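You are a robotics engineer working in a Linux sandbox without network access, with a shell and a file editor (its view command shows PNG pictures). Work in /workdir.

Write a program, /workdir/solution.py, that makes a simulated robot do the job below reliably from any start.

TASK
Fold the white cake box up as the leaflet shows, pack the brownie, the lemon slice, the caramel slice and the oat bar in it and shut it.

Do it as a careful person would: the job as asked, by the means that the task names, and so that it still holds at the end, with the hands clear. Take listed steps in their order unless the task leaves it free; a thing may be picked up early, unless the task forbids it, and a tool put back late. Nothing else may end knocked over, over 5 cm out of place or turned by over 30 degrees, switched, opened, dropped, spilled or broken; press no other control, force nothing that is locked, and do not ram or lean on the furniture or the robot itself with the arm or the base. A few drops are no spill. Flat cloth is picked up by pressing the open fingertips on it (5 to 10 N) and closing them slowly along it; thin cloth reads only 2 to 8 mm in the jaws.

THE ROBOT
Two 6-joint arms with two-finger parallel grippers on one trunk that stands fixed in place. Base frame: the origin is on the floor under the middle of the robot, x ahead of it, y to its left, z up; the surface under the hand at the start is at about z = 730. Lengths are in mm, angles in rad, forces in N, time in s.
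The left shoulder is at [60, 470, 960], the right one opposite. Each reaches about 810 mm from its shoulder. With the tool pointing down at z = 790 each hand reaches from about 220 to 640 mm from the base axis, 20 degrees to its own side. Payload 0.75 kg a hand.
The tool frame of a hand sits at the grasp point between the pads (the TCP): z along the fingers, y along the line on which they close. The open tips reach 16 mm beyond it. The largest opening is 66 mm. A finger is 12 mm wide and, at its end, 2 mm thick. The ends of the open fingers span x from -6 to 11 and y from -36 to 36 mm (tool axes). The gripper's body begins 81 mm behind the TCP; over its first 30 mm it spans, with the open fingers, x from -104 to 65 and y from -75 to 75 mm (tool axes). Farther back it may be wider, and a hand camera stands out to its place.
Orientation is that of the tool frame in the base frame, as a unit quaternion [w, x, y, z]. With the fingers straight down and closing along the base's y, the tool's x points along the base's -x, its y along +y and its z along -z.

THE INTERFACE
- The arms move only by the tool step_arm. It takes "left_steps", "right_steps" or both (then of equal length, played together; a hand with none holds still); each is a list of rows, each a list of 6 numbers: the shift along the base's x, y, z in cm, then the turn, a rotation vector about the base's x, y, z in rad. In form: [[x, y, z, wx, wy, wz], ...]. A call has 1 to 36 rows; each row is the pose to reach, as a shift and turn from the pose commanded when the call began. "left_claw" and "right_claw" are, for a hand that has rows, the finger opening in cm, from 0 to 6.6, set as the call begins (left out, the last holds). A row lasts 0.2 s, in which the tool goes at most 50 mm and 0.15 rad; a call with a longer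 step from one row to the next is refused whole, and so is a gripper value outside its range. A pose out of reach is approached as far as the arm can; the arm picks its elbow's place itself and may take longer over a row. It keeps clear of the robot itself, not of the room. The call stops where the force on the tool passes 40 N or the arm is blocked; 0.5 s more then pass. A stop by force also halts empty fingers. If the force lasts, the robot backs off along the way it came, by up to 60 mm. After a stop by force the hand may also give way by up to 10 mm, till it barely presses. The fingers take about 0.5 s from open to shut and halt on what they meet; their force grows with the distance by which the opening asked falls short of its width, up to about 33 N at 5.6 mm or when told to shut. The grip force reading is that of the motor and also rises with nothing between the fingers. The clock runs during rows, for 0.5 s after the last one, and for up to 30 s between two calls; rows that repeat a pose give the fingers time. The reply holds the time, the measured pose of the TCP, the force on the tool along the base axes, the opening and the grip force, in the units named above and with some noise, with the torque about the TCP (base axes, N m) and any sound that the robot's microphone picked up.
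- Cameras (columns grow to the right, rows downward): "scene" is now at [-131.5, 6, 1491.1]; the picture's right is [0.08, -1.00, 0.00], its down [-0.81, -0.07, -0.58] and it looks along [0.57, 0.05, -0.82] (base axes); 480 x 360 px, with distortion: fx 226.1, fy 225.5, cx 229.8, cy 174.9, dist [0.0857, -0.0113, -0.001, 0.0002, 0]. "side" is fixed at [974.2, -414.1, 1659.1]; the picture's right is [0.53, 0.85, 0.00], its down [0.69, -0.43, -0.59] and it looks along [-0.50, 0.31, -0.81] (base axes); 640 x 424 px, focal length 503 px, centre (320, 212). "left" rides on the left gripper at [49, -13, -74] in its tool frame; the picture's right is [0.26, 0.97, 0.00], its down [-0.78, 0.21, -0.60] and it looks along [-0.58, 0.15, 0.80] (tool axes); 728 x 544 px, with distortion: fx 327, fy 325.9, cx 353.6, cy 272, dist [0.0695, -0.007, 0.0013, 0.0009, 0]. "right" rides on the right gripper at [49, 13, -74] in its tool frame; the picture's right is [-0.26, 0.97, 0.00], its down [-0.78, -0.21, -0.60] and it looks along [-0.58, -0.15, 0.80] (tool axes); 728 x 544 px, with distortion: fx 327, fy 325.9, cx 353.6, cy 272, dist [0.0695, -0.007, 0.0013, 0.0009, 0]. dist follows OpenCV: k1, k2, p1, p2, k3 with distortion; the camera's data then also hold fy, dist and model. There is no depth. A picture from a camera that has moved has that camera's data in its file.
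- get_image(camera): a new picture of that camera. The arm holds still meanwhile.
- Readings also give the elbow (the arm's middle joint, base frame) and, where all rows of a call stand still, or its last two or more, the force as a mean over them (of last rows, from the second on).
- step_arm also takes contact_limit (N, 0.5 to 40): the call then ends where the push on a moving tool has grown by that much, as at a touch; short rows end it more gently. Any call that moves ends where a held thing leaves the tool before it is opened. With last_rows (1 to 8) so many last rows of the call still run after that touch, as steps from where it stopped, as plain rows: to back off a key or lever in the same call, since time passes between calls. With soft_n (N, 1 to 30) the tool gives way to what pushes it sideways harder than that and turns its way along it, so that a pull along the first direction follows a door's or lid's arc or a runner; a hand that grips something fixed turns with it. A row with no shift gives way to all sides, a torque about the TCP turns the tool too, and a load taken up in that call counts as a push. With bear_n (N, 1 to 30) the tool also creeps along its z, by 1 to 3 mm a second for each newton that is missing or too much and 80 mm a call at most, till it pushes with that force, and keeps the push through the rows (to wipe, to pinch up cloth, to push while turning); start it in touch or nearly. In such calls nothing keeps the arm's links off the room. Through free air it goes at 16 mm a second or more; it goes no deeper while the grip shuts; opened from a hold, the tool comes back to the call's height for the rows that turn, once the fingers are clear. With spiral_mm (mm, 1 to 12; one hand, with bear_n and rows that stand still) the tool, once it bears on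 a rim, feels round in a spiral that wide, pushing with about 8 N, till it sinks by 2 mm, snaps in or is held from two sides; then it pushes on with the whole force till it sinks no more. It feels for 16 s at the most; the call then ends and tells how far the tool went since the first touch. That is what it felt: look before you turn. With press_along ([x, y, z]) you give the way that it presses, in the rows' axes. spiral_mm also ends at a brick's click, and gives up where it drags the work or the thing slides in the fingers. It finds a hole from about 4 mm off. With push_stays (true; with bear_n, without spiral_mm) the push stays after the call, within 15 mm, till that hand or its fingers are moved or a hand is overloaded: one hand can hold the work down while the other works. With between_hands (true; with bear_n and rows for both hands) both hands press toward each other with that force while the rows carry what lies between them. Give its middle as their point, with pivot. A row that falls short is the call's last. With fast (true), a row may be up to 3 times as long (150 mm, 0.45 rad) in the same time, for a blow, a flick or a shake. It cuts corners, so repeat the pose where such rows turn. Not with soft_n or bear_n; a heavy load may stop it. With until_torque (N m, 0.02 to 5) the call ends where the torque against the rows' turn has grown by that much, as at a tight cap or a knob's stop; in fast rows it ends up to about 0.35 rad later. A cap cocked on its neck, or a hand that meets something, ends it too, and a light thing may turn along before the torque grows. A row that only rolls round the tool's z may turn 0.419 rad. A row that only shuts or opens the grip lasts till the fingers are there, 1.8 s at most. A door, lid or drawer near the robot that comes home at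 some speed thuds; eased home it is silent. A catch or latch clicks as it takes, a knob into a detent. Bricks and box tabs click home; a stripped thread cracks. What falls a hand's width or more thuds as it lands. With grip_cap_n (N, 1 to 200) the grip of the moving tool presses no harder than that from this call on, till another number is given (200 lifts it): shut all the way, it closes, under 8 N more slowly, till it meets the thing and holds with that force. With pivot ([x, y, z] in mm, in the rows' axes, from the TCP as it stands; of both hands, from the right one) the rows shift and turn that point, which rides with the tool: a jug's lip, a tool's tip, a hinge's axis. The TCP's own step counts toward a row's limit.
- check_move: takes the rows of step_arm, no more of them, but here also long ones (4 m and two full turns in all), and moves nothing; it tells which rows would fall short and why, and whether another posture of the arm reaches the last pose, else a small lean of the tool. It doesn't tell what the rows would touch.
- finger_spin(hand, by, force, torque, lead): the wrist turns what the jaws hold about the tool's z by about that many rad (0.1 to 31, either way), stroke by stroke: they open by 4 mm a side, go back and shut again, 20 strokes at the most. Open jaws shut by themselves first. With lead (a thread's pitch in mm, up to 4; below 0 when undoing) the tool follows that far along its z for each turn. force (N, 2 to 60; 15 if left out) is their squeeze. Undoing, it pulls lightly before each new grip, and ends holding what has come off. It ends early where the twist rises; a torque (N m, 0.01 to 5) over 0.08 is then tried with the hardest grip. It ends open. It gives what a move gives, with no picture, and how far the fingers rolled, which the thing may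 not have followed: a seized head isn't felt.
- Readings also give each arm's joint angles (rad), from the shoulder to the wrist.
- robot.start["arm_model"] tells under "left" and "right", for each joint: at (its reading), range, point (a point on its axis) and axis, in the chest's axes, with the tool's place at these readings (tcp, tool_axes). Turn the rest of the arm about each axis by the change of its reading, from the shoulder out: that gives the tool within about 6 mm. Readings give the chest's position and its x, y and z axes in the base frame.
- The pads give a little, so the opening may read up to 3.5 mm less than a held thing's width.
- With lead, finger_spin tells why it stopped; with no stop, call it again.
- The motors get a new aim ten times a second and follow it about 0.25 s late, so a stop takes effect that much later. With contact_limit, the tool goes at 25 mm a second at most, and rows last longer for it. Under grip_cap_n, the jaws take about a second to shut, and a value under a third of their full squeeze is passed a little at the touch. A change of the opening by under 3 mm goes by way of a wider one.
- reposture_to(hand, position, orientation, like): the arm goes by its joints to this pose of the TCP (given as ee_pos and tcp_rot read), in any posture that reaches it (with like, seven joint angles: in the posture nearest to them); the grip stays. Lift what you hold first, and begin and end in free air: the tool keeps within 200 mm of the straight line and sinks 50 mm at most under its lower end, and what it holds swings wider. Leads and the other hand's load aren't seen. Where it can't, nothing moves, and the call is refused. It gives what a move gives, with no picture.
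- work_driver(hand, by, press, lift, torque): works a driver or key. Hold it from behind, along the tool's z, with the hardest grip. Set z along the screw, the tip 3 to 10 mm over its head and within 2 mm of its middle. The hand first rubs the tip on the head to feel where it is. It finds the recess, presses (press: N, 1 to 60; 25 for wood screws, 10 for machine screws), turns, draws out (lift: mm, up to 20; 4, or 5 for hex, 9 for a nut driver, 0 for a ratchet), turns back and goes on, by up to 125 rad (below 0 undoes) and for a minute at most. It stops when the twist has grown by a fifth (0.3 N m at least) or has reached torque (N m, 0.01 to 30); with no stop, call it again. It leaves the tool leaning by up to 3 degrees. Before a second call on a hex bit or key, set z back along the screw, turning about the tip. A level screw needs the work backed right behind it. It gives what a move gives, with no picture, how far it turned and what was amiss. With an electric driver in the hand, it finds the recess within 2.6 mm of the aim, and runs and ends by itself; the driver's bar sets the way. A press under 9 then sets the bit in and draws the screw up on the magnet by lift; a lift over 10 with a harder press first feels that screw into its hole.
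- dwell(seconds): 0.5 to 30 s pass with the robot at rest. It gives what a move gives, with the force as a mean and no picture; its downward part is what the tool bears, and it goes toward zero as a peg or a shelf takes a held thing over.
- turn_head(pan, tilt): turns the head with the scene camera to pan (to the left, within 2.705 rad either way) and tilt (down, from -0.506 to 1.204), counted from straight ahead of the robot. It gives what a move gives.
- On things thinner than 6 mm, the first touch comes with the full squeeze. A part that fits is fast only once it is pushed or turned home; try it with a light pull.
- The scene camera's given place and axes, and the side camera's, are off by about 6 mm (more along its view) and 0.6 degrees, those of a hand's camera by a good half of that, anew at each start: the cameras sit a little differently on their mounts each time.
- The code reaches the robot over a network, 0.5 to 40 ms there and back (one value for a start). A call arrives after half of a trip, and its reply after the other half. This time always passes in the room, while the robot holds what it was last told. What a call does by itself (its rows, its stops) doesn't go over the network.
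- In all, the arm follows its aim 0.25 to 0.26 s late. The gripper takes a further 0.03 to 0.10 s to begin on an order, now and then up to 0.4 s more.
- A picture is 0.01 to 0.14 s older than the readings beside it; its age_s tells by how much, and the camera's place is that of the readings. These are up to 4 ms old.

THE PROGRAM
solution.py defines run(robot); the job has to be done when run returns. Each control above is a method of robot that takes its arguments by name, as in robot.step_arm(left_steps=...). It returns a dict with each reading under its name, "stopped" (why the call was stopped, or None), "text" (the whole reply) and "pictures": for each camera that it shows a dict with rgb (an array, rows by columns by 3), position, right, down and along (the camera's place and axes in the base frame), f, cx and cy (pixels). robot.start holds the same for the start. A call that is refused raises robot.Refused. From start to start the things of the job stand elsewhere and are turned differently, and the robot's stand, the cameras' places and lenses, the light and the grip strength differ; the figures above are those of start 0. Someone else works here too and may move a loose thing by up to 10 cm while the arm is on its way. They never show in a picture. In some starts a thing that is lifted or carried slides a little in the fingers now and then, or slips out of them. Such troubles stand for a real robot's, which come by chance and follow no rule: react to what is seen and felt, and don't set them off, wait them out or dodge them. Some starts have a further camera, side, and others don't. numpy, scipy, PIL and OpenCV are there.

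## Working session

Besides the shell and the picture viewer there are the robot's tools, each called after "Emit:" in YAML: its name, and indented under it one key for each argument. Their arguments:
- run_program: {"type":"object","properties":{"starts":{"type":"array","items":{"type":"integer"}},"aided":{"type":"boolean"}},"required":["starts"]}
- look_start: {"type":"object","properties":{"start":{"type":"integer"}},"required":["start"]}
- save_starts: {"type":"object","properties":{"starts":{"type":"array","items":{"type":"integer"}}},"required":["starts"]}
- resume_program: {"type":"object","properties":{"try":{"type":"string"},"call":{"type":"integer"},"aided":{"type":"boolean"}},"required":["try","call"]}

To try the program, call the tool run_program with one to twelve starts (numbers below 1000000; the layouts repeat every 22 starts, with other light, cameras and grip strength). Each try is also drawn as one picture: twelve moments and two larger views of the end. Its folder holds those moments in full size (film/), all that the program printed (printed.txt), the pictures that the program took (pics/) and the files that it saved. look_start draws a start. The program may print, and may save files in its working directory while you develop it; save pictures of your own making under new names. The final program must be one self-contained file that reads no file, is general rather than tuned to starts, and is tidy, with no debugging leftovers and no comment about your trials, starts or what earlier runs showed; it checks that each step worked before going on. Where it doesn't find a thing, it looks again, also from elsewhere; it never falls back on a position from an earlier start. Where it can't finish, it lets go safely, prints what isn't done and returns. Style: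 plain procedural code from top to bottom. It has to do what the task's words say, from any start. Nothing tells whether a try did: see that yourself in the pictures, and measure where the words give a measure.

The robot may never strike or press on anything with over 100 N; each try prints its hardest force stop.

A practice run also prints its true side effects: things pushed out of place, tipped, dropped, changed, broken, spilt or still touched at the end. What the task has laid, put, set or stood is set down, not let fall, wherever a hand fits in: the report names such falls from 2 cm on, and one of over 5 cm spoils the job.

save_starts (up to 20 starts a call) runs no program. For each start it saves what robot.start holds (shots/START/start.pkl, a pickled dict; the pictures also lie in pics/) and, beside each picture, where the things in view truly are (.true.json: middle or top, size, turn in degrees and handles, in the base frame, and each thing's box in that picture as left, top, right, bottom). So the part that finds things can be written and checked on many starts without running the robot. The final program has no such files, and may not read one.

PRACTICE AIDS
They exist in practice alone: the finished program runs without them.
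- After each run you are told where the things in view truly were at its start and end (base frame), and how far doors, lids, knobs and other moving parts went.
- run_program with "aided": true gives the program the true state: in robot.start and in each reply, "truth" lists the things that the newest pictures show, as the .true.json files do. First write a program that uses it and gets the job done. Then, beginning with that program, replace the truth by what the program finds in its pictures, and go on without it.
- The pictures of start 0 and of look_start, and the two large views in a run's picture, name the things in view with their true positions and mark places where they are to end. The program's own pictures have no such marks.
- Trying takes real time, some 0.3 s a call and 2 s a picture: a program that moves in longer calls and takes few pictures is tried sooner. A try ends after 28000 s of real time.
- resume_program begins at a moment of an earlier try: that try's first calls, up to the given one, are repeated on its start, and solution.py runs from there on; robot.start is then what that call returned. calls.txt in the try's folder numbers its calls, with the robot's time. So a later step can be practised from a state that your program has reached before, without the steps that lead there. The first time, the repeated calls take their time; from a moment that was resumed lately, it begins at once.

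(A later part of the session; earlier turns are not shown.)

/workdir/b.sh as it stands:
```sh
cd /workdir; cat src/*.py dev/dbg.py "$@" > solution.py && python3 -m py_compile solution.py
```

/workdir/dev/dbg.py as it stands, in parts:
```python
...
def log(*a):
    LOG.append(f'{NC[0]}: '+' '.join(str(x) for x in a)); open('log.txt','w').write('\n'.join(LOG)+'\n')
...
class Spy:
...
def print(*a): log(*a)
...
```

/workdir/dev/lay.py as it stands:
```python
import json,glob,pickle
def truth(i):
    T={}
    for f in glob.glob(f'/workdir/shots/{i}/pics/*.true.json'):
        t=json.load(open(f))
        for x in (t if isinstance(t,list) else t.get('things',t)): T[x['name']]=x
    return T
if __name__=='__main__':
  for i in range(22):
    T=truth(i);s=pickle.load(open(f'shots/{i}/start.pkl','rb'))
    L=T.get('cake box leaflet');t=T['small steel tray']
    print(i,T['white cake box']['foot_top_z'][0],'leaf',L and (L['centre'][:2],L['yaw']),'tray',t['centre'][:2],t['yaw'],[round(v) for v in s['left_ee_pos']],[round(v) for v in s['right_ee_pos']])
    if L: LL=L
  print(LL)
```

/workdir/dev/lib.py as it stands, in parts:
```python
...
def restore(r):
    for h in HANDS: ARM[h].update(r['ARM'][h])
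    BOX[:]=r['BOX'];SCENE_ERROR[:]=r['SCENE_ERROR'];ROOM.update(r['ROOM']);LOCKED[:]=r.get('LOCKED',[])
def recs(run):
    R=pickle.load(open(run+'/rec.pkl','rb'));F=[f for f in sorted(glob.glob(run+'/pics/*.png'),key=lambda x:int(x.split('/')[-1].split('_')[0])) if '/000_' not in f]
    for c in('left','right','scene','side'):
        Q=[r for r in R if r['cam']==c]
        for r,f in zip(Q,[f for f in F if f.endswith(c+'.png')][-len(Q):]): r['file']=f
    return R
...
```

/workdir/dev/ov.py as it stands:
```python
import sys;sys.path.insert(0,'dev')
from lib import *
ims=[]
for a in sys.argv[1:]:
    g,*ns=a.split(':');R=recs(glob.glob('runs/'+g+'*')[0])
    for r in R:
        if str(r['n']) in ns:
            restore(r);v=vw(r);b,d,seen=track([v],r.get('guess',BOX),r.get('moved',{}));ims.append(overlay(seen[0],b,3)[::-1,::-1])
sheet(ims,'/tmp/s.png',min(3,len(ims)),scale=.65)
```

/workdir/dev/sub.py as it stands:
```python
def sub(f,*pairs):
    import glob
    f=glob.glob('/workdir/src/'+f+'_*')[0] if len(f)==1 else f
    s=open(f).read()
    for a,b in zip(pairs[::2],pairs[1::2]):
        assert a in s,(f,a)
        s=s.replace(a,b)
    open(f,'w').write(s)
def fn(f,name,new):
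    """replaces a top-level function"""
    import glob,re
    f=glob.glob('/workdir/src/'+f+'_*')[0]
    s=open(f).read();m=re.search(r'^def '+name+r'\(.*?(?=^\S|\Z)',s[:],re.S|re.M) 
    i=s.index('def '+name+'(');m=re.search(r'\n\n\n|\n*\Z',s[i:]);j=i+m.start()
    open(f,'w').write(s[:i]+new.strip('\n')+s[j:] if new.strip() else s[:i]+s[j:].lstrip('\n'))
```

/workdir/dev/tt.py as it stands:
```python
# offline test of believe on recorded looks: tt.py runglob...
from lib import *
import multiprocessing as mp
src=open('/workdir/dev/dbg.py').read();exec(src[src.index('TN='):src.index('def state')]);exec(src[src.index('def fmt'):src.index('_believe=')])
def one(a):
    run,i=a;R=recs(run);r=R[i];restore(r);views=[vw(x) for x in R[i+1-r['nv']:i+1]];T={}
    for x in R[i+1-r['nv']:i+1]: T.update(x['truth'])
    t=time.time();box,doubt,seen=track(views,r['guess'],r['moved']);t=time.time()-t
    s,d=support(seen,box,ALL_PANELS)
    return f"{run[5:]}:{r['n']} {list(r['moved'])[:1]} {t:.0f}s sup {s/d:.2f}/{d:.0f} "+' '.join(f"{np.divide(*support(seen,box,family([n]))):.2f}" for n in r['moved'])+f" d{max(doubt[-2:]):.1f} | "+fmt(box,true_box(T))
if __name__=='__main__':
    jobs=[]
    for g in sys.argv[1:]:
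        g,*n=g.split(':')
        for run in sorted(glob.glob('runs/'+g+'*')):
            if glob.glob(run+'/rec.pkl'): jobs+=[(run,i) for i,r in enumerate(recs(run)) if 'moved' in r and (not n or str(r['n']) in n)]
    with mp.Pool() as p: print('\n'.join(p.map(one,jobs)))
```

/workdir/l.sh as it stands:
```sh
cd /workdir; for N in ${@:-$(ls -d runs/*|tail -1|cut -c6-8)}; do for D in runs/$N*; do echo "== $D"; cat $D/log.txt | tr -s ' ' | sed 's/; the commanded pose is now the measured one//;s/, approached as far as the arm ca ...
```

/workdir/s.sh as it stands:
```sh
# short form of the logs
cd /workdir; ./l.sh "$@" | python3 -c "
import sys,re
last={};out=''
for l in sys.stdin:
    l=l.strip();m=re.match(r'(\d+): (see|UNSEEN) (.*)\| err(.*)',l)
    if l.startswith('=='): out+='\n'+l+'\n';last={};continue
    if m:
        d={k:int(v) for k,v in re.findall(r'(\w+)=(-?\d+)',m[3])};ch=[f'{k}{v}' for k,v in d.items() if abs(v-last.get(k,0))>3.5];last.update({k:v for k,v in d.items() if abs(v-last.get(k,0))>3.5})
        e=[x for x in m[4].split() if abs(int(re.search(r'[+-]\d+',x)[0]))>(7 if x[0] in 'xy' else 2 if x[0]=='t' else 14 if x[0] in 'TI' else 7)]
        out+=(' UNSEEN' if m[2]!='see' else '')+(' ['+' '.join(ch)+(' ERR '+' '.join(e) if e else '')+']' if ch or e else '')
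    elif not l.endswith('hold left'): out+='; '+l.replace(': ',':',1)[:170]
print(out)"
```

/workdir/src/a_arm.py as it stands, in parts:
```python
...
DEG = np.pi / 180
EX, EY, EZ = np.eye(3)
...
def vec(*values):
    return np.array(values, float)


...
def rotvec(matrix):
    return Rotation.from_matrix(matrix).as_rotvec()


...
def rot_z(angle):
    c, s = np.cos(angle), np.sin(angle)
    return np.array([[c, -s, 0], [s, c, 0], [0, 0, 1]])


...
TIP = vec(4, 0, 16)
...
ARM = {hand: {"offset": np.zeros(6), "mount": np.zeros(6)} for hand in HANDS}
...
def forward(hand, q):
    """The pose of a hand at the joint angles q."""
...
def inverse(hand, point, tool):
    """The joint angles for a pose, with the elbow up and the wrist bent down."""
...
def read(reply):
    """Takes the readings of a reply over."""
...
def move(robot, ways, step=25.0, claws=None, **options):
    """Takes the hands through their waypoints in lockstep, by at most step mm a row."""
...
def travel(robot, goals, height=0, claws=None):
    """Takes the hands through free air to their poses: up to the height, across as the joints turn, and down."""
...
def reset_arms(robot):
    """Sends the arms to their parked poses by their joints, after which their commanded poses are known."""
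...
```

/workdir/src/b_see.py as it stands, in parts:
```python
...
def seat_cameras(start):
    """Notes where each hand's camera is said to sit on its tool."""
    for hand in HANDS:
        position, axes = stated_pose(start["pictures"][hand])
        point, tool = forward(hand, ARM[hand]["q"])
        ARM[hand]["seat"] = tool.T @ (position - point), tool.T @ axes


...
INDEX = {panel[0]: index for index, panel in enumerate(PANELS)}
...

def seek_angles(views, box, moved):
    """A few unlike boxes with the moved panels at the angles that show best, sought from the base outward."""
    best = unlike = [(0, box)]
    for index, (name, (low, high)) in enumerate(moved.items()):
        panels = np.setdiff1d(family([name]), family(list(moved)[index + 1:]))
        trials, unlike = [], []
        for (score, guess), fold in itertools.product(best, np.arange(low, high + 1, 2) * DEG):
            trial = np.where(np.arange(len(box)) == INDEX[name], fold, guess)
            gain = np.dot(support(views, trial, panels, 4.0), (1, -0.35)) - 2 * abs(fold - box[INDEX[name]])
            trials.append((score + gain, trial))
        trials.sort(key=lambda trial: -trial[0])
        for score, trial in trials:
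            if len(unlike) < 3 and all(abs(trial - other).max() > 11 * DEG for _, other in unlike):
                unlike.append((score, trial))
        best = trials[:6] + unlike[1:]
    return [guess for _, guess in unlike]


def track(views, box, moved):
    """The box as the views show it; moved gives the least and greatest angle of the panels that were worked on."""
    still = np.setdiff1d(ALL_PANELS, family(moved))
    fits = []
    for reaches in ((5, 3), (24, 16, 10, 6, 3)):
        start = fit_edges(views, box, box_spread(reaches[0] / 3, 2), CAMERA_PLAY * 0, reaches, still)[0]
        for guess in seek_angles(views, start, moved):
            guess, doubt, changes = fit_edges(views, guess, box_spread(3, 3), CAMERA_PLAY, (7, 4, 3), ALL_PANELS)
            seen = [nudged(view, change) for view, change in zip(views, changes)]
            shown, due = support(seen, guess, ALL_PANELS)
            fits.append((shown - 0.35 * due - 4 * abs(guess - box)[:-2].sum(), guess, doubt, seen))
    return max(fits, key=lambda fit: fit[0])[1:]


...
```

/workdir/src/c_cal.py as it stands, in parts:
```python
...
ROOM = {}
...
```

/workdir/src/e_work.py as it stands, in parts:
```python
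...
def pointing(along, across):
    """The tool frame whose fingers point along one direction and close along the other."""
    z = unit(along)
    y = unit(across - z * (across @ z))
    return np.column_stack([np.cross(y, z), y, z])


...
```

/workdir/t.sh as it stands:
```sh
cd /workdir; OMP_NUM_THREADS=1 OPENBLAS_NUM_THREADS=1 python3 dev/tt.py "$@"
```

Emit:
run_program:
  starts: [237,238,230,236]
  aided: true

```text
start 237: the program ran to its end; ended at 1539 s after 600 calls; force stops 6, the hardest at 51 N; side effects: none; picture: runs/104_start237/film.png
truly, at the start (base frame, mm): white cake box middle [491.0, -210.0, 731.0], turned -171.0 degrees; brownie middle [571.0, 222.0, 746.0], turned 120.0 degrees; white cake box inside top [492.0, -212.0, 733.0], turned -171.0 degrees; lemon slice middle [510.0, 183.0, 744.0], turned 115.0 degrees; caramel slice middle [447.0, 148.0, 745.0], turned 113.0 degrees; oat bar middle [380.0, 122.0, 745.0], turned 119.0 degrees; white cake box right side middle [366.0, -230.0, 731.0], turned to 0.0 degrees (shut 90.0, open 0.0); white cake box right front ear middle [348.0, -119.0, 731.0], turned to -0.0 degrees (shut 90.0, open 0.0); white cake box front wall middle [474.0, -99.0, 731.0], turned to -0.0 degrees (shut 90.0, open 0.0); white cake box right back ear middle [384.0, -340.0, 731.0], turned to 0.0 degrees (shut 90.0, open 0.0); small steel tray middle [477.0, 169.0, 735.0], turned 117.0 degrees; white cake box wall top middle [469.0, -71.0, 731.0], turned to -0.0 degrees (shut 90.0, open 0.0); white cake box inner wall middle [464.0, -42.0, 731.0], turned to -0.0 degrees (shut 90.0, open 0.0); white cake box back wall middle [509.0, -321.0, 731.0], turned to -0.0 degrees (shut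 90.0, open 0.0); chimney biscuit middle [518.0, 378.0, 766.0], turned -90.0 degrees; white cake box left side middle [617.0, -190.0, 731.0], turned to 0.0 degrees (shut 90.0, open 0.0)
truly, at the end (base frame, mm): white cake box middle [384.0, -42.0, 731.0], turned -180.0 degrees; brownie middle [331.0, 4.0, 745.0], turned 90.0 degrees; white cake box inside top [384.0, -43.0, 733.0], turned -180.0 degrees; lemon slice middle [334.0, -83.0, 743.0], turned 90.0 degrees; oat bar middle [438.0, -10.0, 744.0], turned 90.0 degrees; chimney biscuit middle [518.0, 378.0, 766.0], turned -90.0 degrees; fence biscuit middle [518.0, 463.0, 760.0], turned -90.0 degrees; forked tree biscuit middle [566.0, 378.0, 776.0], turned -90.0 degrees; snowman biscuit middle [566.0, 463.0, 775.0], turned -90.0 degrees; fence biscuit middle [518.0, 548.0, 760.0], turned -90.0 degrees; gingerbread man middle [566.0, 548.0, 774.0], turned -90.0 degrees; forked tree biscuit middle [614.0, 378.0, 776.0], turned -90.0 degrees; pointed tree biscuit middle [614.0, 463.0, 781.0], turned -90.0 degrees; small biscuit holder middle [590.0, 463.0, 739.0], turned -90.0 degrees; pointed tree biscuit middle [614.0, 548.0, 781.0], turned -90.0 degrees; white cake box back wall middle [384.0, -128.0, 757.0], turned to 89.8 degrees (shut 90.0, open 0.0)
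truly, parts that move: white cake box right side turns from 90 (shut) to 0 (open) degrees: 0 at the start, 0 to 149.8 on the way, 89.5 at the end; white cake box right front ear turns from 90 (shut) to 0 (open) degrees: -0 at the start, -34.5 to 149.3 on the way, 89.6 at the end; white cake box front wall turns from 90 (shut) to 0 (open) degrees: -0 at the start, -0.2 to 90.9 on the way, 89.4 at the end; white cake box right back ear turns from 90 (shut) to 0 (open) degrees: 0 at the start, -34.9 to 148.7 on the way, 89.6 at the end; white cake box wall top turns from 90 (shut) to 0 (open) degrees: -0 at the start, -0.3 to 91.5 on the way, 88.9 at the end; white cake box inner wall turns from 90 (shut) to 0 (open) degrees: -0 at the start, -0 to 134.7 on the way, 90.3 at the end; white cake box back wall turns from 90 (shut) to 0 (open) degrees: -0 at the start, -0.6 to 90.5 on the way, 89.8 at the end; white cake box left side turns from 90 (shut) to 0 (open) degrees: 0 at the start, 0 to 148.5 on the way, 89.2 at the end

start 238: the program ran to its end; ended at 1609 s after 589 calls; force stops 3, the hardest at 40 N; side effects: none; picture: runs/104_start238/film.png
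truly, at the start (base frame, mm): white cake box middle [422.0, -206.0, 731.0], turned -174.0 degrees; brownie middle [382.0, 136.0, 746.0], turned -92.0 degrees; white cake box inside top [422.0, -207.0, 733.0], turned -174.0 degrees; lemon slice middle [454.0, 137.0, 744.0], turned -97.0 degrees; caramel slice middle [526.0, 133.0, 745.0], turned -99.0 degrees; oat bar middle [597.0, 120.0, 745.0], turned -93.0 degrees; small steel tray middle [490.0, 131.0, 735.0], turned -95.0 degrees; chimney biscuit middle [568.0, 378.0, 766.0], turned -90.0 degrees; white cake box right front ear middle [283.0, -108.0, 731.0], turned to -0.0 degrees (shut 90.0, open 0.0); forked tree biscuit middle [616.0, 378.0, 776.0], turned -90.0 degrees; white cake box inner wall middle [403.0, -37.0, 731.0], turned to -0.0 degrees (shut 90.0, open 0.0); white cake box wall top middle [406.0, -65.0, 731.0], turned to -0.0 degrees (shut 90.0, open 0.0); white cake box front wall middle [410.0, -94.0, 731.0], turned to -0.0 degrees (shut 90.0, open 0.0); white cake box right side middle [295.0, -220.0, 731.0], turned to 0.0 degrees (shut 90.0, open 0.0); fence biscuit middle [568.0, 463.0, 760.0], turned -90.0 degrees; forked tree biscuit middle [664.0, 378.0, 776.0], turned -90.0 degrees
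truly, at the end (base frame, mm): white cake box middle [402.0, 1.0, 731.0], turned -169.0 degrees; brownie middle [446.0, 57.0, 745.0], turned -78.0 degrees; white cake box inside top [402.0, -1.0, 733.0], turned -169.0 degrees; lemon slice middle [412.0, -38.0, 743.0], turned -78.0 degrees; caramel slice middle [357.0, -45.0, 744.0], turned -78.0 degrees; oat bar middle [395.0, 32.0, 744.0], turned -79.0 degrees; chimney biscuit middle [568.0, 378.0, 766.0], turned -90.0 degrees; fence biscuit middle [568.0, 463.0, 760.0], turned -90.0 degrees; forked tree biscuit middle [616.0, 378.0, 776.0], turned -90.0 degrees; snowman biscuit middle [616.0, 463.0, 775.0], turned -90.0 degrees; fence biscuit middle [568.0, 548.0, 760.0], turned -90.0 degrees; white cake box lid middle [420.0, -90.0, 850.0], turned to 54.8 degrees (shut 90.0, open 0.0); white cake box right lid wing middle [320.0, -90.0, 847.0], turned to 86.9 degrees (shut 90.0, open 0.0); gingerbread man middle [616.0, 548.0, 774.0], turned -90.0 degrees; white cake box lid flap middle [413.0, -54.0, 945.0], turned to 19.2 degrees (shut 90.0, open 0.0); forked tree biscuit middle [664.0, 378.0, 776.0], turned -90.0 degrees
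truly, parts that move: white cake box right front ear turns from 90 (shut) to 0 (open) degrees: -0 at the start, -29.3 to 152.1 on the way, 89.6 at the end; white cake box inner wall turns from 90 (shut) to 0 (open) degrees: -0 at the start, -0 to 130.6 on the way, 89.9 at the end; white cake box wall top turns from 90 (shut) to 0 (open) degrees: -0 at the start, -0.8 to 91.8 on the way, 89.3 at the end; white cake box front wall turns from 90 (shut) to 0 (open) degrees: -0 at the start, -0.3 to 90.6 on the way, 89.4 at the end; white cake box right side turns from 90 (shut) to 0 (open) degrees: 0 at the start, 0 to 148.6 on the way, 89.2 at the end; white cake box lid turns from 90 (shut) to 0 (open) degrees: 0 at the start, -1.9 to 88.4 on the way, 54.8 at the end; white cake box right lid wing turns from 90 (shut) to 0 (open) degrees: 0 at the start, 0 to 163.7 on the way, 86.9 at the end; white cake box back wall turns from 90 (shut) to 0 (open) degrees: -0 at the start, -0.3 to 90.5 on the way, 52.6 at the end

start 230: the program ran to its end; ended at 583 s after 198 calls; force stops 0; side effects: none; picture: runs/104_start230/film.png
truly, at the start (base frame, mm): white cake box middle [402.0, -186.0, 731.0], turned -163.0 degrees; brownie middle [299.0, 357.0, 746.0], turned -163.0 degrees; white cake box inside top [403.0, -188.0, 733.0], turned -163.0 degrees; lemon slice middle [323.0, 289.0, 744.0], turned -168.0 degrees; caramel slice middle [342.0, 219.0, 745.0], turned -170.0 degrees; oat bar middle [353.0, 148.0, 745.0], turned -164.0 degrees; white cake box front wall middle [369.0, -79.0, 731.0], turned to -0.0 degrees (shut 90.0, open 0.0); white cake box wall top middle [360.0, -51.0, 731.0], turned to -0.0 degrees (shut 90.0, open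 0.0); small steel tray middle [329.0, 253.0, 735.0], turned -166.0 degrees; white cake box right front ear middle [247.0, -116.0, 731.0], turned to -0.0 degrees (shut 90.0, open 0.0); white cake box inner wall middle [352.0, -24.0, 731.0], turned to -0.0 degrees (shut 90.0, open 0.0); white cake box right side middle [281.0, -224.0, 731.0], turned to 0.0 degrees (shut 90.0, open 0.0); white cake box left front ear middle [490.0, -41.0, 731.0], turned to -0.0 degrees (shut 90.0, open 0.0); chimney biscuit middle [468.0, 428.0, 766.0], turned -90.0 degrees; white cake box left side middle [524.0, -148.0, 731.0], turned to 0.0 degrees (shut 90.0, open 0.0); white cake box back wall middle [436.0, -293.0, 731.0], turned to -0.0 degrees (shut 90.0, open 0.0)
truly, at the end (base frame, mm): white cake box middle [366.0, -152.0, 731.0], turned -177.0 degrees; brownie middle [299.0, 357.0, 746.0], turned -163.0 degrees; white cake box inside top [366.0, -154.0, 733.0], turned -177.0 degrees; lemon slice middle [323.0, 289.0, 744.0], turned -168.0 degrees; caramel slice middle [342.0, 219.0, 745.0], turned -170.0 degrees; oat bar middle [353.0, 148.0, 745.0], turned -164.0 degrees; chimney biscuit middle [468.0, 428.0, 766.0], turned -90.0 degrees; forked tree biscuit middle [516.0, 428.0, 776.0], turned -90.0 degrees; white cake box lid middle [376.0, -371.0, 732.0], turned to -0.0 degrees (shut 90.0, open 0.0); white cake box lid flap middle [381.0, -473.0, 732.0], turned to 0.2 degrees (shut 90.0, open 0.0); fence biscuit middle [468.0, 513.0, 760.0], turned -90.0 degrees; snowman biscuit middle [516.0, 513.0, 775.0], turned -90.0 degrees; white cake box left lid wing middle [493.0, -369.0, 732.0], turned to 0.2 degrees (shut 90.0, open 0.0); forked tree biscuit middle [564.0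, 428.0, 776.0], turned -90.0 degrees; white cake box right lid wing middle [260.0, -380.0, 732.0], turned to 0.2 degrees (shut 90.0, open 0.0); white cake box back wall middle [371.0, -264.0, 732.0], turned to 0.0 degrees (shut 90.0, open 0.0)
truly, parts that move: white cake box front wall turns from 90 (shut) to 0 (open) degrees: -0 at the start, -0 to 0.3 on the way, 0.1 at the end; white cake box wall top turns from 90 (shut) to 0 (open) degrees: -0 at the start, -0 to 0.3 on the way, 0.2 at the end; white cake box right front ear turns from 90 (shut) to 0 (open) degrees: -0 at the start, -28.4 to 148.2 on the way, 87.3 at the end; white cake box inner wall turns from 90 (shut) to 0 (open) degrees: -0 at the start, -0 to -0 on the way, 0 at the end; white cake box right side turns from 90 (shut) to 0 (open) degrees: 0 at the start, 0 to 148.3 on the way, 88.1 at the end; white cake box left front ear turns from 90 (shut) to 0 (open) degrees: -0 at the start, -40.4 to 153 on the way, 90.7 at the end; white cake box left side turns from 90 (shut) to 0 (open) degrees: 0 at the start, 0 to 151.7 on the way, 89.5 at the end; white cake box back wall turns from 90 (shut) to 0 (open) degrees: -0 at the start, -0.3 to 0.4 on the way, 0 at the end

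start 236: the program ran to its end; ended at 694 s after 258 calls; force stops 0; side effects: none; picture: runs/104_start236/film.png
truly, at the start (base frame, mm): white cake box middle [351.0, -55.0, 731.0], turned 166.0 degrees; brownie middle [683.0, 221.0, 746.0], turned 96.0 degrees; white cake box inside top [351.0, -57.0, 733.0], turned 166.0 degrees; lemon slice middle [611.0, 210.0, 744.0], turned 91.0 degrees; caramel slice middle [540.0, 204.0, 745.0], turned 89.0 degrees; oat bar middle [467.0, 206.0, 745.0], turned 95.0 degrees; chimney biscuit middle [468.0, 428.0, 766.0], turned -90.0 degrees; white cake box back wall middle [324.0, -164.0, 731.0], turned to -0.0 degrees (shut 90.0, open 0.0); white cake box front wall middle [379.0, 54.0, 731.0], turned to -0.0 degrees (shut 90.0, open 0.0); white cake box inner wall middle [393.0, 110.0, 731.0], turned to -0.0 degrees (shut 90.0, open 0.0); white cake box right side middle [228.0, -24.0, 731.0], turned to 0.0 degrees (shut 90.0, open 0.0); forked tree biscuit middle [516.0, 428.0, 776.0], turned -90.0 degrees; white cake box left side middle [475.0, -86.0, 731.0], turned to 0.0 degrees (shut 90.0, open 0.0); white cake box wall top middle [386.0, 82.0, 731.0], turned to -0.0 degrees (shut 90.0, open 0.0); small steel tray middle [575.0, 211.0, 735.0], turned 93.0 degrees; white cake box right back ear middle [201.0, -132.0, 731.0], turned to 0.0 degrees (shut 90.0, open 0.0)
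truly, at the end (base frame, mm): white cake box middle [411.0, -143.0, 731.0], turned 178.0 degrees; brownie middle [683.0, 221.0, 746.0], turned 96.0 degrees; white cake box inside top [411.0, -145.0, 733.0], turned 178.0 degrees; lemon slice middle [611.0, 210.0, 744.0], turned 91.0 degrees; caramel slice middle [540.0, 204.0, 745.0], turned 89.0 degrees; oat bar middle [467.0, 206.0, 745.0], turned 95.0 degrees; chimney biscuit middle [468.0, 428.0, 766.0], turned -90.0 degrees; forked tree biscuit middle [516.0, 428.0, 776.0], turned -90.0 degrees; white cake box lid middle [405.0, -362.0, 731.0], turned to -0.0 degrees (shut 90.0, open 0.0); white cake box lid flap middle [402.0, -465.0, 732.0], turned to 0.4 degrees (shut 90.0, open 0.0); fence biscuit middle [468.0, 513.0, 760.0], turned -90.0 degrees; white cake box right lid wing middle [288.0, -362.0, 732.0], turned to 0.2 degrees (shut 90.0, open 0.0); snowman biscuit middle [516.0, 513.0, 775.0], turned -90.0 degrees; forked tree biscuit middle [564.0, 428.0, 776.0], turned -90.0 degrees; white cake box right back ear middle [335.0, -226.0, 758.0], turned to 85.9 degrees (shut 90.0, open 0.0); white cake box left lid wing middle [521.0, -369.0, 732.0], turned to 0.2 degrees (shut 90.0, open 0.0)
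truly, parts that move: white cake box back wall turns from 90 (shut) to 0 (open) degrees: -0 at the start, -0.5 to 0.1 on the way, 0 at the end; white cake box front wall turns from 90 (shut) to 0 (open) degrees: -0 at the start, -0.1 to 0.3 on the way, 0 at the end; white cake box inner wall turns from 90 (shut) to 0 (open) degrees: -0 at the start, -0 to -0 on the way, -0 at the end; white cake box right side turns from 90 (shut) to 0 (open) degrees: 0 at the start, 0 to 148.2 on the way, 88.4 at the end; white cake box left side turns from 90 (shut) to 0 (open) degrees: 0 at the start, 0 to 146.8 on the way, 86 at the end; white cake box wall top turns from 90 (shut) to 0 (open) degrees: -0 at the start, -0 to 0.6 on the way, 0.5 at the end; white cake box right back ear turns from 90 (shut) to 0 (open) degrees: 0 at the start, -28.1 to 156.5 on the way, 85.9 at the end; white cake box left lid wing turns from 90 (shut) to 0 (open) degrees: 0 at the start, 0 to 0.2 on the way, 0.2 at the end
```

```bash
cd /workdir && ./s.sh
```

```text
== runs/104_start230
; 48:drag_blank [th5 x412 y-151]; 54:drag_blank [x408]; 64:prise near wall [Sn18]; 73:sweep near wall [Sn87 Efn-13 Ebn-13] [y-147]; 81:prise far wall [Sf15]; 90:sweep far wall [I4 Sf90 Eff-17 ERR Ebf+18]; 97:push_ear near right [Ebn88 ERR Ebf+15]; 109:push_ear near left [Efn90 Ebf-7 x415 ERR Ebf+10]; 121:carry_box [Ebf-17 x353]; 128:push_ear far right [Ebf88 y-152]; 140:push_ear far left [x357 ERR Eff-102]; 152:push_ear far left [y-147 ERR Eff-104]; 164:push_ear far left [ ERR Eff-105]; 176:push_ear far left [x361 ERR Eff-106]; 198:Not finished: the far front ear is not folded in
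== runs/104_start236
; 49:drag_blank [x398 y-149]; 59:prise near wall; 61:right hand out of reach: row 5 (row 5: the arm would meet the robot's body; short by 4.0 mm and 0.017 rad); 75:prise near wall; 77:right hand out of reach: row 5 (row 5: the arm would meet the robot's body; short by 8.0 mm and 0.017 rad) [y-153]; 91:prise near wall [Sn18 x402]; 100:sweep near wall; 102:right hand out of reach: row 3 (row 3: the arm would meet the robot's body; short by 10.0 mm and 0.0 rad); 116:sweep near wall; 118:right hand out of reach: row 3 (row 3: the arm would meet the robot's body; short by 6.0 mm and 0.0 rad) [th-4]; 132:sweep near wall; 134:right hand out of reach: row 4 (row 4: the arm would meet the robot's body; short by 7.0 mm and 0.0 rad); 148:sweep near wall [Sn87 Efn-12 Ebn-12] [y-157]; 156:prise far wall [Sf5]; 165:prise far wall [Sf21]; 174:sweep far wall [th-9 Sf87 Eff-9 x392 ERR Ebf+8]; 181:carry_box [th-1 Ebf-9 x401 y-147]; 188:push_ear near right [Ebn91 x406]; 200:push_ear near left [ ERR Efn-96]; 212:push_ear near left [ ERR Efn-98]; 224:push_ear near left [ ERR Efn-101]; 236:push_ear near left [Ebn86 ERR Efn-102]; 258:Not finished: the near front ear is not folded in
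== runs/104_start237
; 50:drag_blank [th6 x414 y-179 ERR x-8]; 56:drag_blank [th2 x408 y-173]; 66:prise near wall [Sn18]; 75:sweep near wall [Sn88 Efn-15 Ebn-15] [ ERR x-8]; 83:prise far wall [Sf7 ERR x-8]; 92:prise far wall [Sf24]; 101:sweep far wall [th-2 Sf90 Eff-10 Ebf-7 x401]; 108:push_ear near right [Ebn85 x406]; 120:push_ear near left [Efn89 Ebf-11]; 132:carry_box [th4 x351 ERR x-8]; 139:push_ear far right [Ebf86]; 151:push_ear far left [Eff90]; 164:prise inner [T5 I8 y-180 ERR x-8]; 173:carry_box [x355 y-162]; 180:crease_front [F25 T14 I34]; 194:carry_box [x364 y-140 ERR x-8]; 201:lock_front; 209:STOP stopped in row 1 (left hand): the held thing left the tool; 210:STOP stopped in row 1 (left hand): the held thing left the tool [F53 T43 I40 ERR I-33 x-8]; 236:lock_front; 245:STOP stopped in row 5 (left hand): the force on the tool passed its limit at 40 N (the readings are from after the stop); the commanded pose is now the mea [Sf86 y-147 ERR I-29 x-8]; 258:lock_front; 268:STOP stopped in row 2 (left hand): the force on the tool passed its limit at 51 N (the readings are from after the stop); the commanded pose is now the mea UNSEEN [ ERR th+4 I-30 y-19] [th-1 F59 I141 Eff95 y-133 ERR I+68]; 292:lock_front; 301:STOP stopped in row 5 (left hand): the force on the tool passed its limit at 40 N (the readings are from after the stop); the commanded pose is now the mea [F55 T16 I135 Ebn81 x369 ERR T-29 I+64 x-8]; 314:lock_front; 323:STOP stopped in row 5 (left hand): the force on the tool passed its limit at 40 N (the readings are from after the stop); the commanded pose is now the mea [Sn84 Efn93 Ebf79 x374 ERR T-29 I+64]; 336:lock_front; 345:STOP stopped in row 5 (left hand): the force on the tool passed its limit at 40 N (the readings are from after the stop); the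 commanded pose is now the mea [I103 Ebn85 ERR T-30 I+32]; 358:lock_front; 367:STOP stopped in row 5 (left hand): the force on the tool passed its limit at 40 N (the readings are from after the stop); the commanded pose is now the mea [T8 I108 Ebf84 x379 y-141 ERR T-37 I+38]; 380:lock_front; 388:STOP stopped in row 1 (left hand): the held thing left the tool; 394:heard: click, click [F88 T86 I94 Eff90]; 417:carry_box [Sn89 x404 y-71] [Sf90]; 428:prise near wing [Wn20]; 437:sweep near wing [Wn95] [Wf4]; 445:prise far wing [L4 Wf13]; 454:prise far wing [Wf26]; 463:sweep far wing [Wf100] [ ERR x-8]; 471:prise flap [Fl18 ERR x-8]; 480:sweep flap [Fl62]; 486:carry_box [L0 x381 y-52]; 493:raise_lid [B26 Wn90 Wf89] [y-45]; 512:move_cake brownie [Ebn81]; 526:cake err brownie [-4.8 -4.9 -7.2] 100; 528:move_cake lemon slice; 544:move_cake caramel slice; 558:cake err brownie [ 0.1 -8.5 -79.8] 100; 560:move_cake oat bar; 574:cake err brownie [ 1.2 -7.7 89.7] 100; 574:lower_lid [B88 L94 Fl69 Ebn90 Ebf90 ERR Fl-19]; 600:The box is folded, packed and shut.
== runs/104_start238
; 49:drag_blank [th4 x408 y-167]; 55:drag_blank [y-160]; 65:prise near wall [Sn20]; 74:sweep near wall [Sn88 Efn-13 Ebn-14]; 82:prise far wall [I4]; 91:prise far wall; 100:prise far wall; 109:prise far wall [Sf8]; 118:prise far wall [Sf23]; 127:sweep far wall [th-1 Sf88 Eff-7 Ebf-19 x398 y-164 ERR Ebf-12]; 134:push_ear near right [Efn-9 Ebn86 Ebf-10 x402]; 146:push_ear near left [ ERR Efn-99]; 158:push_ear near left [Efn93]; 170:carry_box [th4 x352 y-159]; 177:push_ear far right [Ebf88]; 189:push_ear far left [Eff89]; 202:prise inner [Efn89 y-166]; 212:prise inner [y-170]; 222:prise inner [x356 y-174]; 232:prise inner [th8 T5 y-179]; 241:carry_box [th4 x352 y-159]; 249:prise inner [T10 I9 y-164]; 258:crease_front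 [F26 T14 I35]; 272:carry_box [x365 y-140]; 279:lock_front; 292:heard: click, click [F88 T86 I94]; 302:carry_box [th0 x404 y-59]; 313:prise near wing [Wn23]; 322:sweep near wing [Wn98] [Ebn81 Ebf84]; 330:prise far wing [Wf5]; 339:prise far wing [L5 Wf18 ERR Wf+8]; 348:sweep far wing [th-5 L1 Ebf80 Wf89 y-64]; 354:sweep far wing [Ebf84 Wf103]; 362:prise flap [Fl19]; 371:sweep flap [Fl63]; 377:carry_box [th0 x380 y-38]; 384:raise_lid [B25 Ebn85 Wn91 Ebf88 Wf89] [y-31]; 403:move_cake oat bar; 419:move_cake caramel slice; 435:move_cake lemon slice [x376]; 443:move_cake lemon slice; 459:move_cake brownie; 473:cake err brownie [ -5.3 3. -90. ] 100; 473:lower_lid [B76 L35 Fl41 Ebn90 Wf93 y-54 ERR B+24 L-19 Fl+23 y-23]; 499:lower_lid; 505:STOP stopped in row 14 (right hand): the force on the tool passed its limit at 40 N (the readings are from after the stop); the commanded pose is now the m [th5 Fl23 x390 y-37 ERR B+23 L-20 y-22]; 527:lower_lid; 533:STOP stopped in row 14 (right hand): the force on the tool passed its limit at 40 N (the readings are from after the stop); the commanded pose is now the m [th9 Wn87 Wf89 x400 y-27 ERR B+23 L-21 y-22]; 555:lower_lid; 561:STOP stopped in row 14 (right hand): the force on the tool passed its limit at 40 N (the readings are from after the stop); the commanded pose is now the m [B80 L29 Fl48 Wf94 x405 y-23 ERR B+27 L-26 Fl+29 Wf+8 y-24]; 589:Not finished: the lid is not shut
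```

```bash
cd /workdir && ./t.sh 104_start230:152:97 104_start236:212 104_start238:158:170; python3 dev/ov.py 104_start230:97:152 104_start236:212 104_start238:158:170 104_start237:236
```

```text
104_start230:152 ['far wall'] 2s sup 0.93/123 0.98 0.00 d0.6 | Eff-102 x-5 y+3
104_start236:212 ['near wall'] 3s sup 0.92/180 0.93 0.00 d0.5 | I+3 Efn-96 x-3 y-5
104_start238:158 ['near wall'] 3s sup 0.90/182 0.88 0.46 d0.5 | Efn-99
104_start238:170 ['near wall'] 2s sup 0.96/174 0.93 0.88 d0.5 | Efn+3
```

View /tmp/s.png

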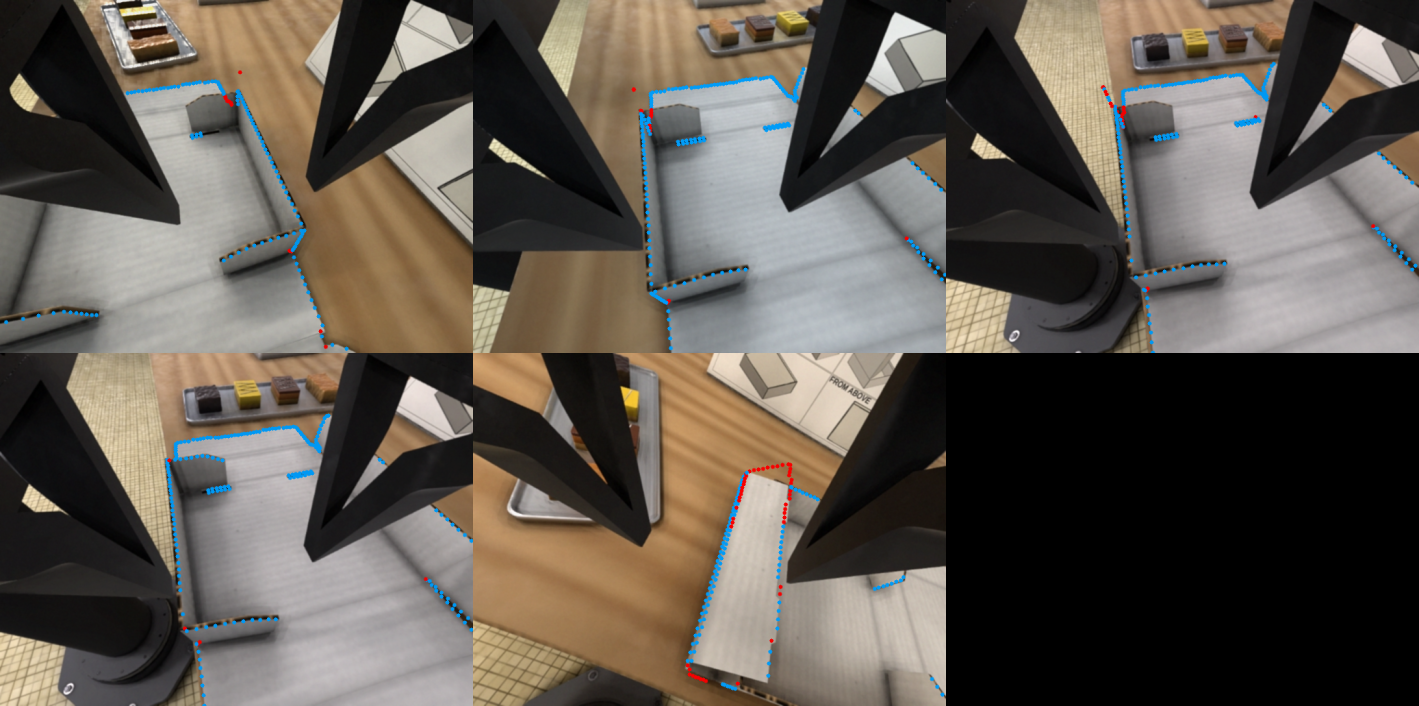

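```bash
cd /workdir && cat > /tmp/e.py <<'E'
import sys;sys.path.insert(0,'dev')
from sub import *
sub('b','4 * abs(guess - box)[:-2].sum()','surprise(guess, box)','- 2 * abs(fold - box[INDEX[name]])','- surprise(trial, guess)',
'''def seek_angles(''','''def surprise(box, expected):
    """A small cost for angles that aren't as expected; it decides where the edges don't."""
    return 4 * np.minimum(abs(box - expected)[:-2], 0.3).sum()


def seek_angles(''')
E
python3 /tmp/e.py; ./t.sh 104_start230:152:97:109 104_start236:212 104_start238:158:170:498:526 104_start237:236:258:292:314:599; sed -n '100,104p;59,63p' runs/104_start236/calls.txt
cat > /tmp/a.py <<'E'
import sys;sys.path.insert(0,'dev')
from lib import *
for run in sorted(glob.glob('runs/095*')+glob.glob('runs/104*')):
    R=recs(run);restore(R[30]);p,t=vec(277,-205,735),pointing(vec(.17,0,-1),-EX)
    c=forward('right',inverse('right',p,t)-ARM['right']['offset'])
    print(run,c[0]-p,rotvec(c[1]@t.T)/DEG,ROOM['depth'],ARM['left']['offset']/DEG,ARM['right']['offset']/DEG)
E
python3 /tmp/a.py; python3 dev/lay.py | cut -c1-60
```

```text
104_start230:109 ['near wall'] 2s sup 0.84/207 0.73 0.93 d0.5 | Efn-3 Ebf+15 x-5 y+3
104_start230:152 ['far wall'] 2s sup 0.95/129 0.96 0.88 d0.6 | x-5 y+4
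104_start236:212 ['near wall'] 2s sup 0.95/181 0.91 0.78 d0.5 | I+3 x-3 y-5
104_start238:158 ['near wall'] 2s sup 0.97/173 0.96 0.89 d0.5 | Efn+3
104_start238:170 ['near wall'] 2s sup 0.96/174 0.93 0.88 d0.5 | Efn+3
104_start238:498 ['back'] 14s sup 0.61/471 0.55 0.57 0.58 d0.5 | T-4 I+4 B+24 L-19 Fl+23 Ebn+3 Wf+4 y-23
104_start238:526 ['back'] 12s sup 0.62/459 0.55 0.57 0.42 d0.6 | T-4 I+4 B+23 L-20 Fl+4 Ebn+3 y-22
104_start237:236 ['front'] 3s sup 0.76/125 0.70 0.75 0.63 d0.9 | T-4 Ebf+3 x-8 y-6
104_start237:258 ['front'] 4s sup 0.69/166 0.64 0.68 0.55 d0.7 | T-3 I-30 x-8 y-4
104_start237:314 ['front'] 3s sup 0.80/125 0.75 0.82 0.92 d0.7 | T-46 I+44 Efn+5 x-8 y-4
104_start237:599 ['back'] 10s sup 0.84/541 0.90 0.92 0.95 d0.5 | T-3 I+3 Fl-19 Sn+3 x-5 y-5
59 154.0 s step_arm
60 156.3 s step_arm
61 157.9 s step_arm
62 158.8 s step_arm
63 160.5 s step_arm
100 243.8 s get_image
101 248.3 s step_arm
102 249.5 s step_arm
103 250.4 s step_arm
104 252.1 s step_arm
runs/095_start220 [-0.7  1.3 -0. ] [ 0.9  0.1 -3.9] 768.0 [ 0.3  0.1 -0.1 -1.6 -1.2  0.9] [-0.1 -0.   0.1 -0.3  0.1 -3.8]
runs/095_start222 [ 1.6 -9.   0.7] [-3.8 -1.1  4.3] 612.0 [ 1.3 -0.3  0.4 -1.2  0.8  1.4] [-0.7 -0.1  0.   4.4 -2.6  0.2]
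runs/095_start223 [-2.5  7.2  0.4] [ 0.3 -1.   1.9] 628.0 [-0.6 -0.1  0.1  0.3 -2.  -0.1] [-1.4 -0.1  0.2  2.1  0.5 -1.5]
runs/104_start230 [ 3.3  1.4 -0. ] [ 0.2 -0.6  2.6] 596.0 [-0.7  0.1  0.1  3.1  2.5 -3.5] [ 0.3 -0.  -0.1  0.8  0.9  2.1]
runs/104_start236 [-2.3 19.3  0.6] [ 1.5 -2.1 10. ] 632.0 [-0.1 -0.1 -0.  -2.2 -1.2  4.2] [-2.1 -0.2  0.1  2.8  3.4  4.9]
runs/104_start237 [ 1.9 10.2  0.6] [ 2.6 -0.1  2.8] 680.0 [ 0.1 -0.1 -0.  -1.9  0.1  0.7] [ 0.4  0.1  0.  -2.5  2.8  5. ]
runs/104_start238 [ 0.1 -4.5 -0.6] [-0.2  1.1  1.4] 684.0 [ 0.1 -0.2 -0.2 -0.9 -0.1 -0.4] [ 1.   0.2 -0.3 -2.4 -0.   4.6]
0 730.0 leaf None tray [533.0, 261.0] -102.0 [359, 215, 1051Traceback (most recent call last):
  File "/workdir/dev/lay.py", line 11, in <module>
    L=T.get('cake box leaflet');t=T['small steel tray']
                                  ~^^^^^^^^^^^^^^^^^^^^
KeyError: 'small steel tray'
```

```bash
cd /workdir && cat > dev/x9.py <<'E'
def run(robot):
    robot=Spy(robot);read(robot.start);seat_cameras(robot.start);reset_arms(robot)
    for y in (-205,-290):
      travel(robot,{'right':(vec(340,y,790),pointing(-EZ,-EX))})
      for w in (66,0):
        move(robot,{'right':[ARM['right']['aim']]*4},claws={'right':w})
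        p0,R0=ARM['right']['command']
        for lean in (-10,0,20,40):
          for yaw in (0,10,-10) if w else (0,):
            out=[]
            for z in (-12,3,15,30):
                R=rot_z(yaw*DEG)@pointing(vec(-np.tan(lean*DEG),0,-1),-EX);lo,hi=180,340
                for _ in range(6):
                    x=(lo+hi)/2;p=vec(x,y,730+z)
                    t=robot.r.check_move(right_steps=[np.r_[(p-R@TIP-p0+R0@TIP)/10,rotvec(R@R0.T)].tolist()])['text']
                    if 'every row' in t: hi=x
                    else: lo=x
                out.append(hi)
            log(y,'w',w,'lean',lean,'yaw',yaw,out)
E
./b.sh dev/x9.py
```

```text
(no output)
```

Emit:
run_program:
  starts: [236]
  aided: true

```text
start 236: the program ran to its end; ended at 16 s after 776 calls; force stops 0; side effects: none; picture: runs/105_start236/film.png
truly, at the start (base frame, mm): white cake box middle [351.0, -55.0, 731.0], turned 166.0 degrees; brownie middle [683.0, 221.0, 746.0], turned 96.0 degrees; white cake box inside top [351.0, -57.0, 733.0], turned 166.0 degrees; lemon slice middle [611.0, 210.0, 744.0], turned 91.0 degrees; caramel slice middle [540.0, 204.0, 745.0], turned 89.0 degrees; oat bar middle [467.0, 206.0, 745.0], turned 95.0 degrees; chimney biscuit middle [468.0, 428.0, 766.0], turned -90.0 degrees; white cake box back wall middle [324.0, -164.0, 731.0], turned to -0.0 degrees (shut 90.0, open 0.0); white cake box front wall middle [379.0, 54.0, 731.0], turned to -0.0 degrees (shut 90.0, open 0.0); white cake box inner wall middle [393.0, 110.0, 731.0], turned to -0.0 degrees (shut 90.0, open 0.0); white cake box right side middle [228.0, -24.0, 731.0], turned to 0.0 degrees (shut 90.0, open 0.0); forked tree biscuit middle [516.0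, 428.0, 776.0], turned -90.0 degrees; white cake box left side middle [475.0, -86.0, 731.0], turned to 0.0 degrees (shut 90.0, open 0.0); white cake box wall top middle [386.0, 82.0, 731.0], turned to -0.0 degrees (shut 90.0, open 0.0); small steel tray middle [575.0, 211.0, 735.0], turned 93.0 degrees; white cake box right back ear middle [201.0, -132.0, 731.0], turned to 0.0 degrees (shut 90.0, open 0.0)
truly, at the end (base frame, mm): white cake box middle [351.0, -55.0, 731.0], turned 166.0 degrees; brownie middle [683.0, 221.0, 746.0], turned 96.0 degrees; white cake box inside top [351.0, -57.0, 733.0], turned 166.0 degrees; lemon slice middle [611.0, 210.0, 744.0], turned 91.0 degrees; caramel slice middle [540.0, 204.0, 745.0], turned 89.0 degrees; oat bar middle [467.0, 206.0, 745.0], turned 95.0 degrees; white cake box lid middle [298.0, -268.0, 731.0], turned to 0.0 degrees (shut 90.0, open 0.0); white cake box left lid wing middle [411.0, -299.0, 731.0], turned to 0.0 degrees (shut 90.0, open 0.0); white cake box lid flap middle [273.0, -367.0, 731.0], turned to 0.0 degrees (shut 90.0, open 0.0); white cake box back wall middle [324.0, -164.0, 731.0], turned to -0.0 degrees (shut 90.0, open 0.0); white cake box left back ear middle [448.0, -194.0, 731.0], turned to 0.0 degrees (shut 90.0, open 0.0); white cake box right lid wing middle [184.0, -242.0, 731.0], turned to 0.0 degrees (shut 90.0, open 0.0); white cake box right back ear middle [201.0, -132.0, 731.0], turned to 0.0 degrees (shut 90.0, open 0.0); chimney biscuit middle [468.0, 428.0, 766.0], turned -90.0 degrees; forked tree biscuit middle [516.0, 428.0, 776.0], turned -90.0 degrees; white cake box left side middle [475.0, -86.0, 731.0], turned to 0.0 degrees (shut 90.0, open 0.0)
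truly, parts that move: white cake box back wall turns from 90 (shut) to 0 (open) degrees: -0 at the start, -0 to -0 on the way, -0 at the end; white cake box front wall turns from 90 (shut) to 0 (open) degrees: -0 at the start, -0 to -0 on the way, -0 at the end; white cake box inner wall turns from 90 (shut) to 0 (open) degrees: -0 at the start, -0 to -0 on the way, -0 at the end; white cake box right side turns from 90 (shut) to 0 (open) degrees: 0 at the start, 0 to 0 on the way, 0 at the end; white cake box left side turns from 90 (shut) to 0 (open) degrees: 0 at the start, 0 to 0 on the way, 0 at the end; white cake box wall top turns from 90 (shut) to 0 (open) degrees: -0 at the start, -0 to -0 on the way, -0 at the end; white cake box right back ear turns from 90 (shut) to 0 (open) degrees: 0 at the start, 0 to 0 on the way, 0 at the end; white cake box left lid wing turns from 90 (shut) to 0 (open) degrees: 0 at the start, 0 to 0 on the way, 0 at the end
```

```bash
cd /workdir && ./l.sh; ls runs/104_start236/film
```

```text
== runs/105_start236
4: -205 w 66 lean -10 yaw 0 [270.0, 270.0, 267.5, 265.0]
4: -205 w 66 lean -10 yaw 10 [272.5, 272.5, 272.5, 262.5]
4: -205 w 66 lean -10 yaw -10 [270.0, 270.0, 270.0, 262.5]
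4: -205 w 66 lean 0 yaw 0 [252.5, 252.5, 250.0, 235.0]
4: -205 w 66 lean 0 yaw 10 [255.0, 255.0, 255.0, 240.0]
4: -205 w 66 lean 0 yaw -10 [252.5, 252.5, 250.0, 240.0]
4: -205 w 66 lean 20 yaw 0 [217.5, 212.5, 212.5, 212.5]
4: -205 w 66 lean 20 yaw 10 [220.0, 217.5, 215.0, 215.0]
4: -205 w 66 lean 20 yaw -10 [217.5, 215.0, 215.0, 215.0]
4: -205 w 66 lean 40 yaw 0 [195.0, 200.0, 202.5, 205.0]
4: -205 w 66 lean 40 yaw 10 [197.5, 202.5, 202.5, 205.0]
4: -205 w 66 lean 40 yaw -10 [197.5, 200.0, 202.5, 205.0]
5: -205 w 0 lean -10 yaw 0 [270.0, 270.0, 267.5, 265.0]
5: -205 w 0 lean 0 yaw 0 [252.5, 252.5, 250.0, 202.5]
5: -205 w 0 lean 20 yaw 0 [217.5, 197.5, 182.5, 182.5]
5: -205 w 0 lean 40 yaw 0 [182.5, 182.5, 182.5, 182.5]
7: -290 w 66 lean -10 yaw 0 [270.0, 270.0, 267.5, 262.5]
7: -290 w 66 lean -10 yaw 10 [272.5, 272.5, 272.5, 265.0]
7: -290 w 66 lean -10 yaw -10 [270.0, 270.0, 267.5, 262.5]
7: -290 w 66 lean 0 yaw 0 [252.5, 252.5, 250.0, 237.5]
7: -290 w 66 lean 0 yaw 10 [255.0, 255.0, 255.0, 240.0]
7: -290 w 66 lean 0 yaw -10 [252.5, 252.5, 250.0, 240.0]
7: -290 w 66 lean 20 yaw 0 [217.5, 212.5, 212.5, 212.5]
7: -290 w 66 lean 20 yaw 10 [220.0, 217.5, 215.0, 215.0]
7: -290 w 66 lean 20 yaw -10 [217.5, 215.0, 215.0, 215.0]
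7: -290 w 66 lean 40 yaw 0 [195.0, 200.0, 202.5, 205.0]
7: -290 w 66 lean 40 yaw 10 [197.5, 202.5, 202.5, 205.0]
7: -290 w 66 lean 40 yaw -10 [197.5, 200.0, 202.5, 205.0]
8: -290 w 0 lean -10 yaw 0 [270.0, 270.0, 267.5, 262.5]
8: -290 w 0 lean 0 yaw 0 [252.5, 252.5, 252.5, 202.5]
8: -290 w 0 lean 20 yaw 0 [217.5, 197.5, 182.5, 182.5]
8: -290 w 0 lean 40 yaw 0 [182.5, 182.5, 182.5, 182.5]
00_0s.png
01_26s.png
02_57s.png
03_100s.png
04_120s.png
05_152s.png
06_202s.png
07_250s.png
08_316s.png
09_445s.png
10_556s.png
11_694s.png
```

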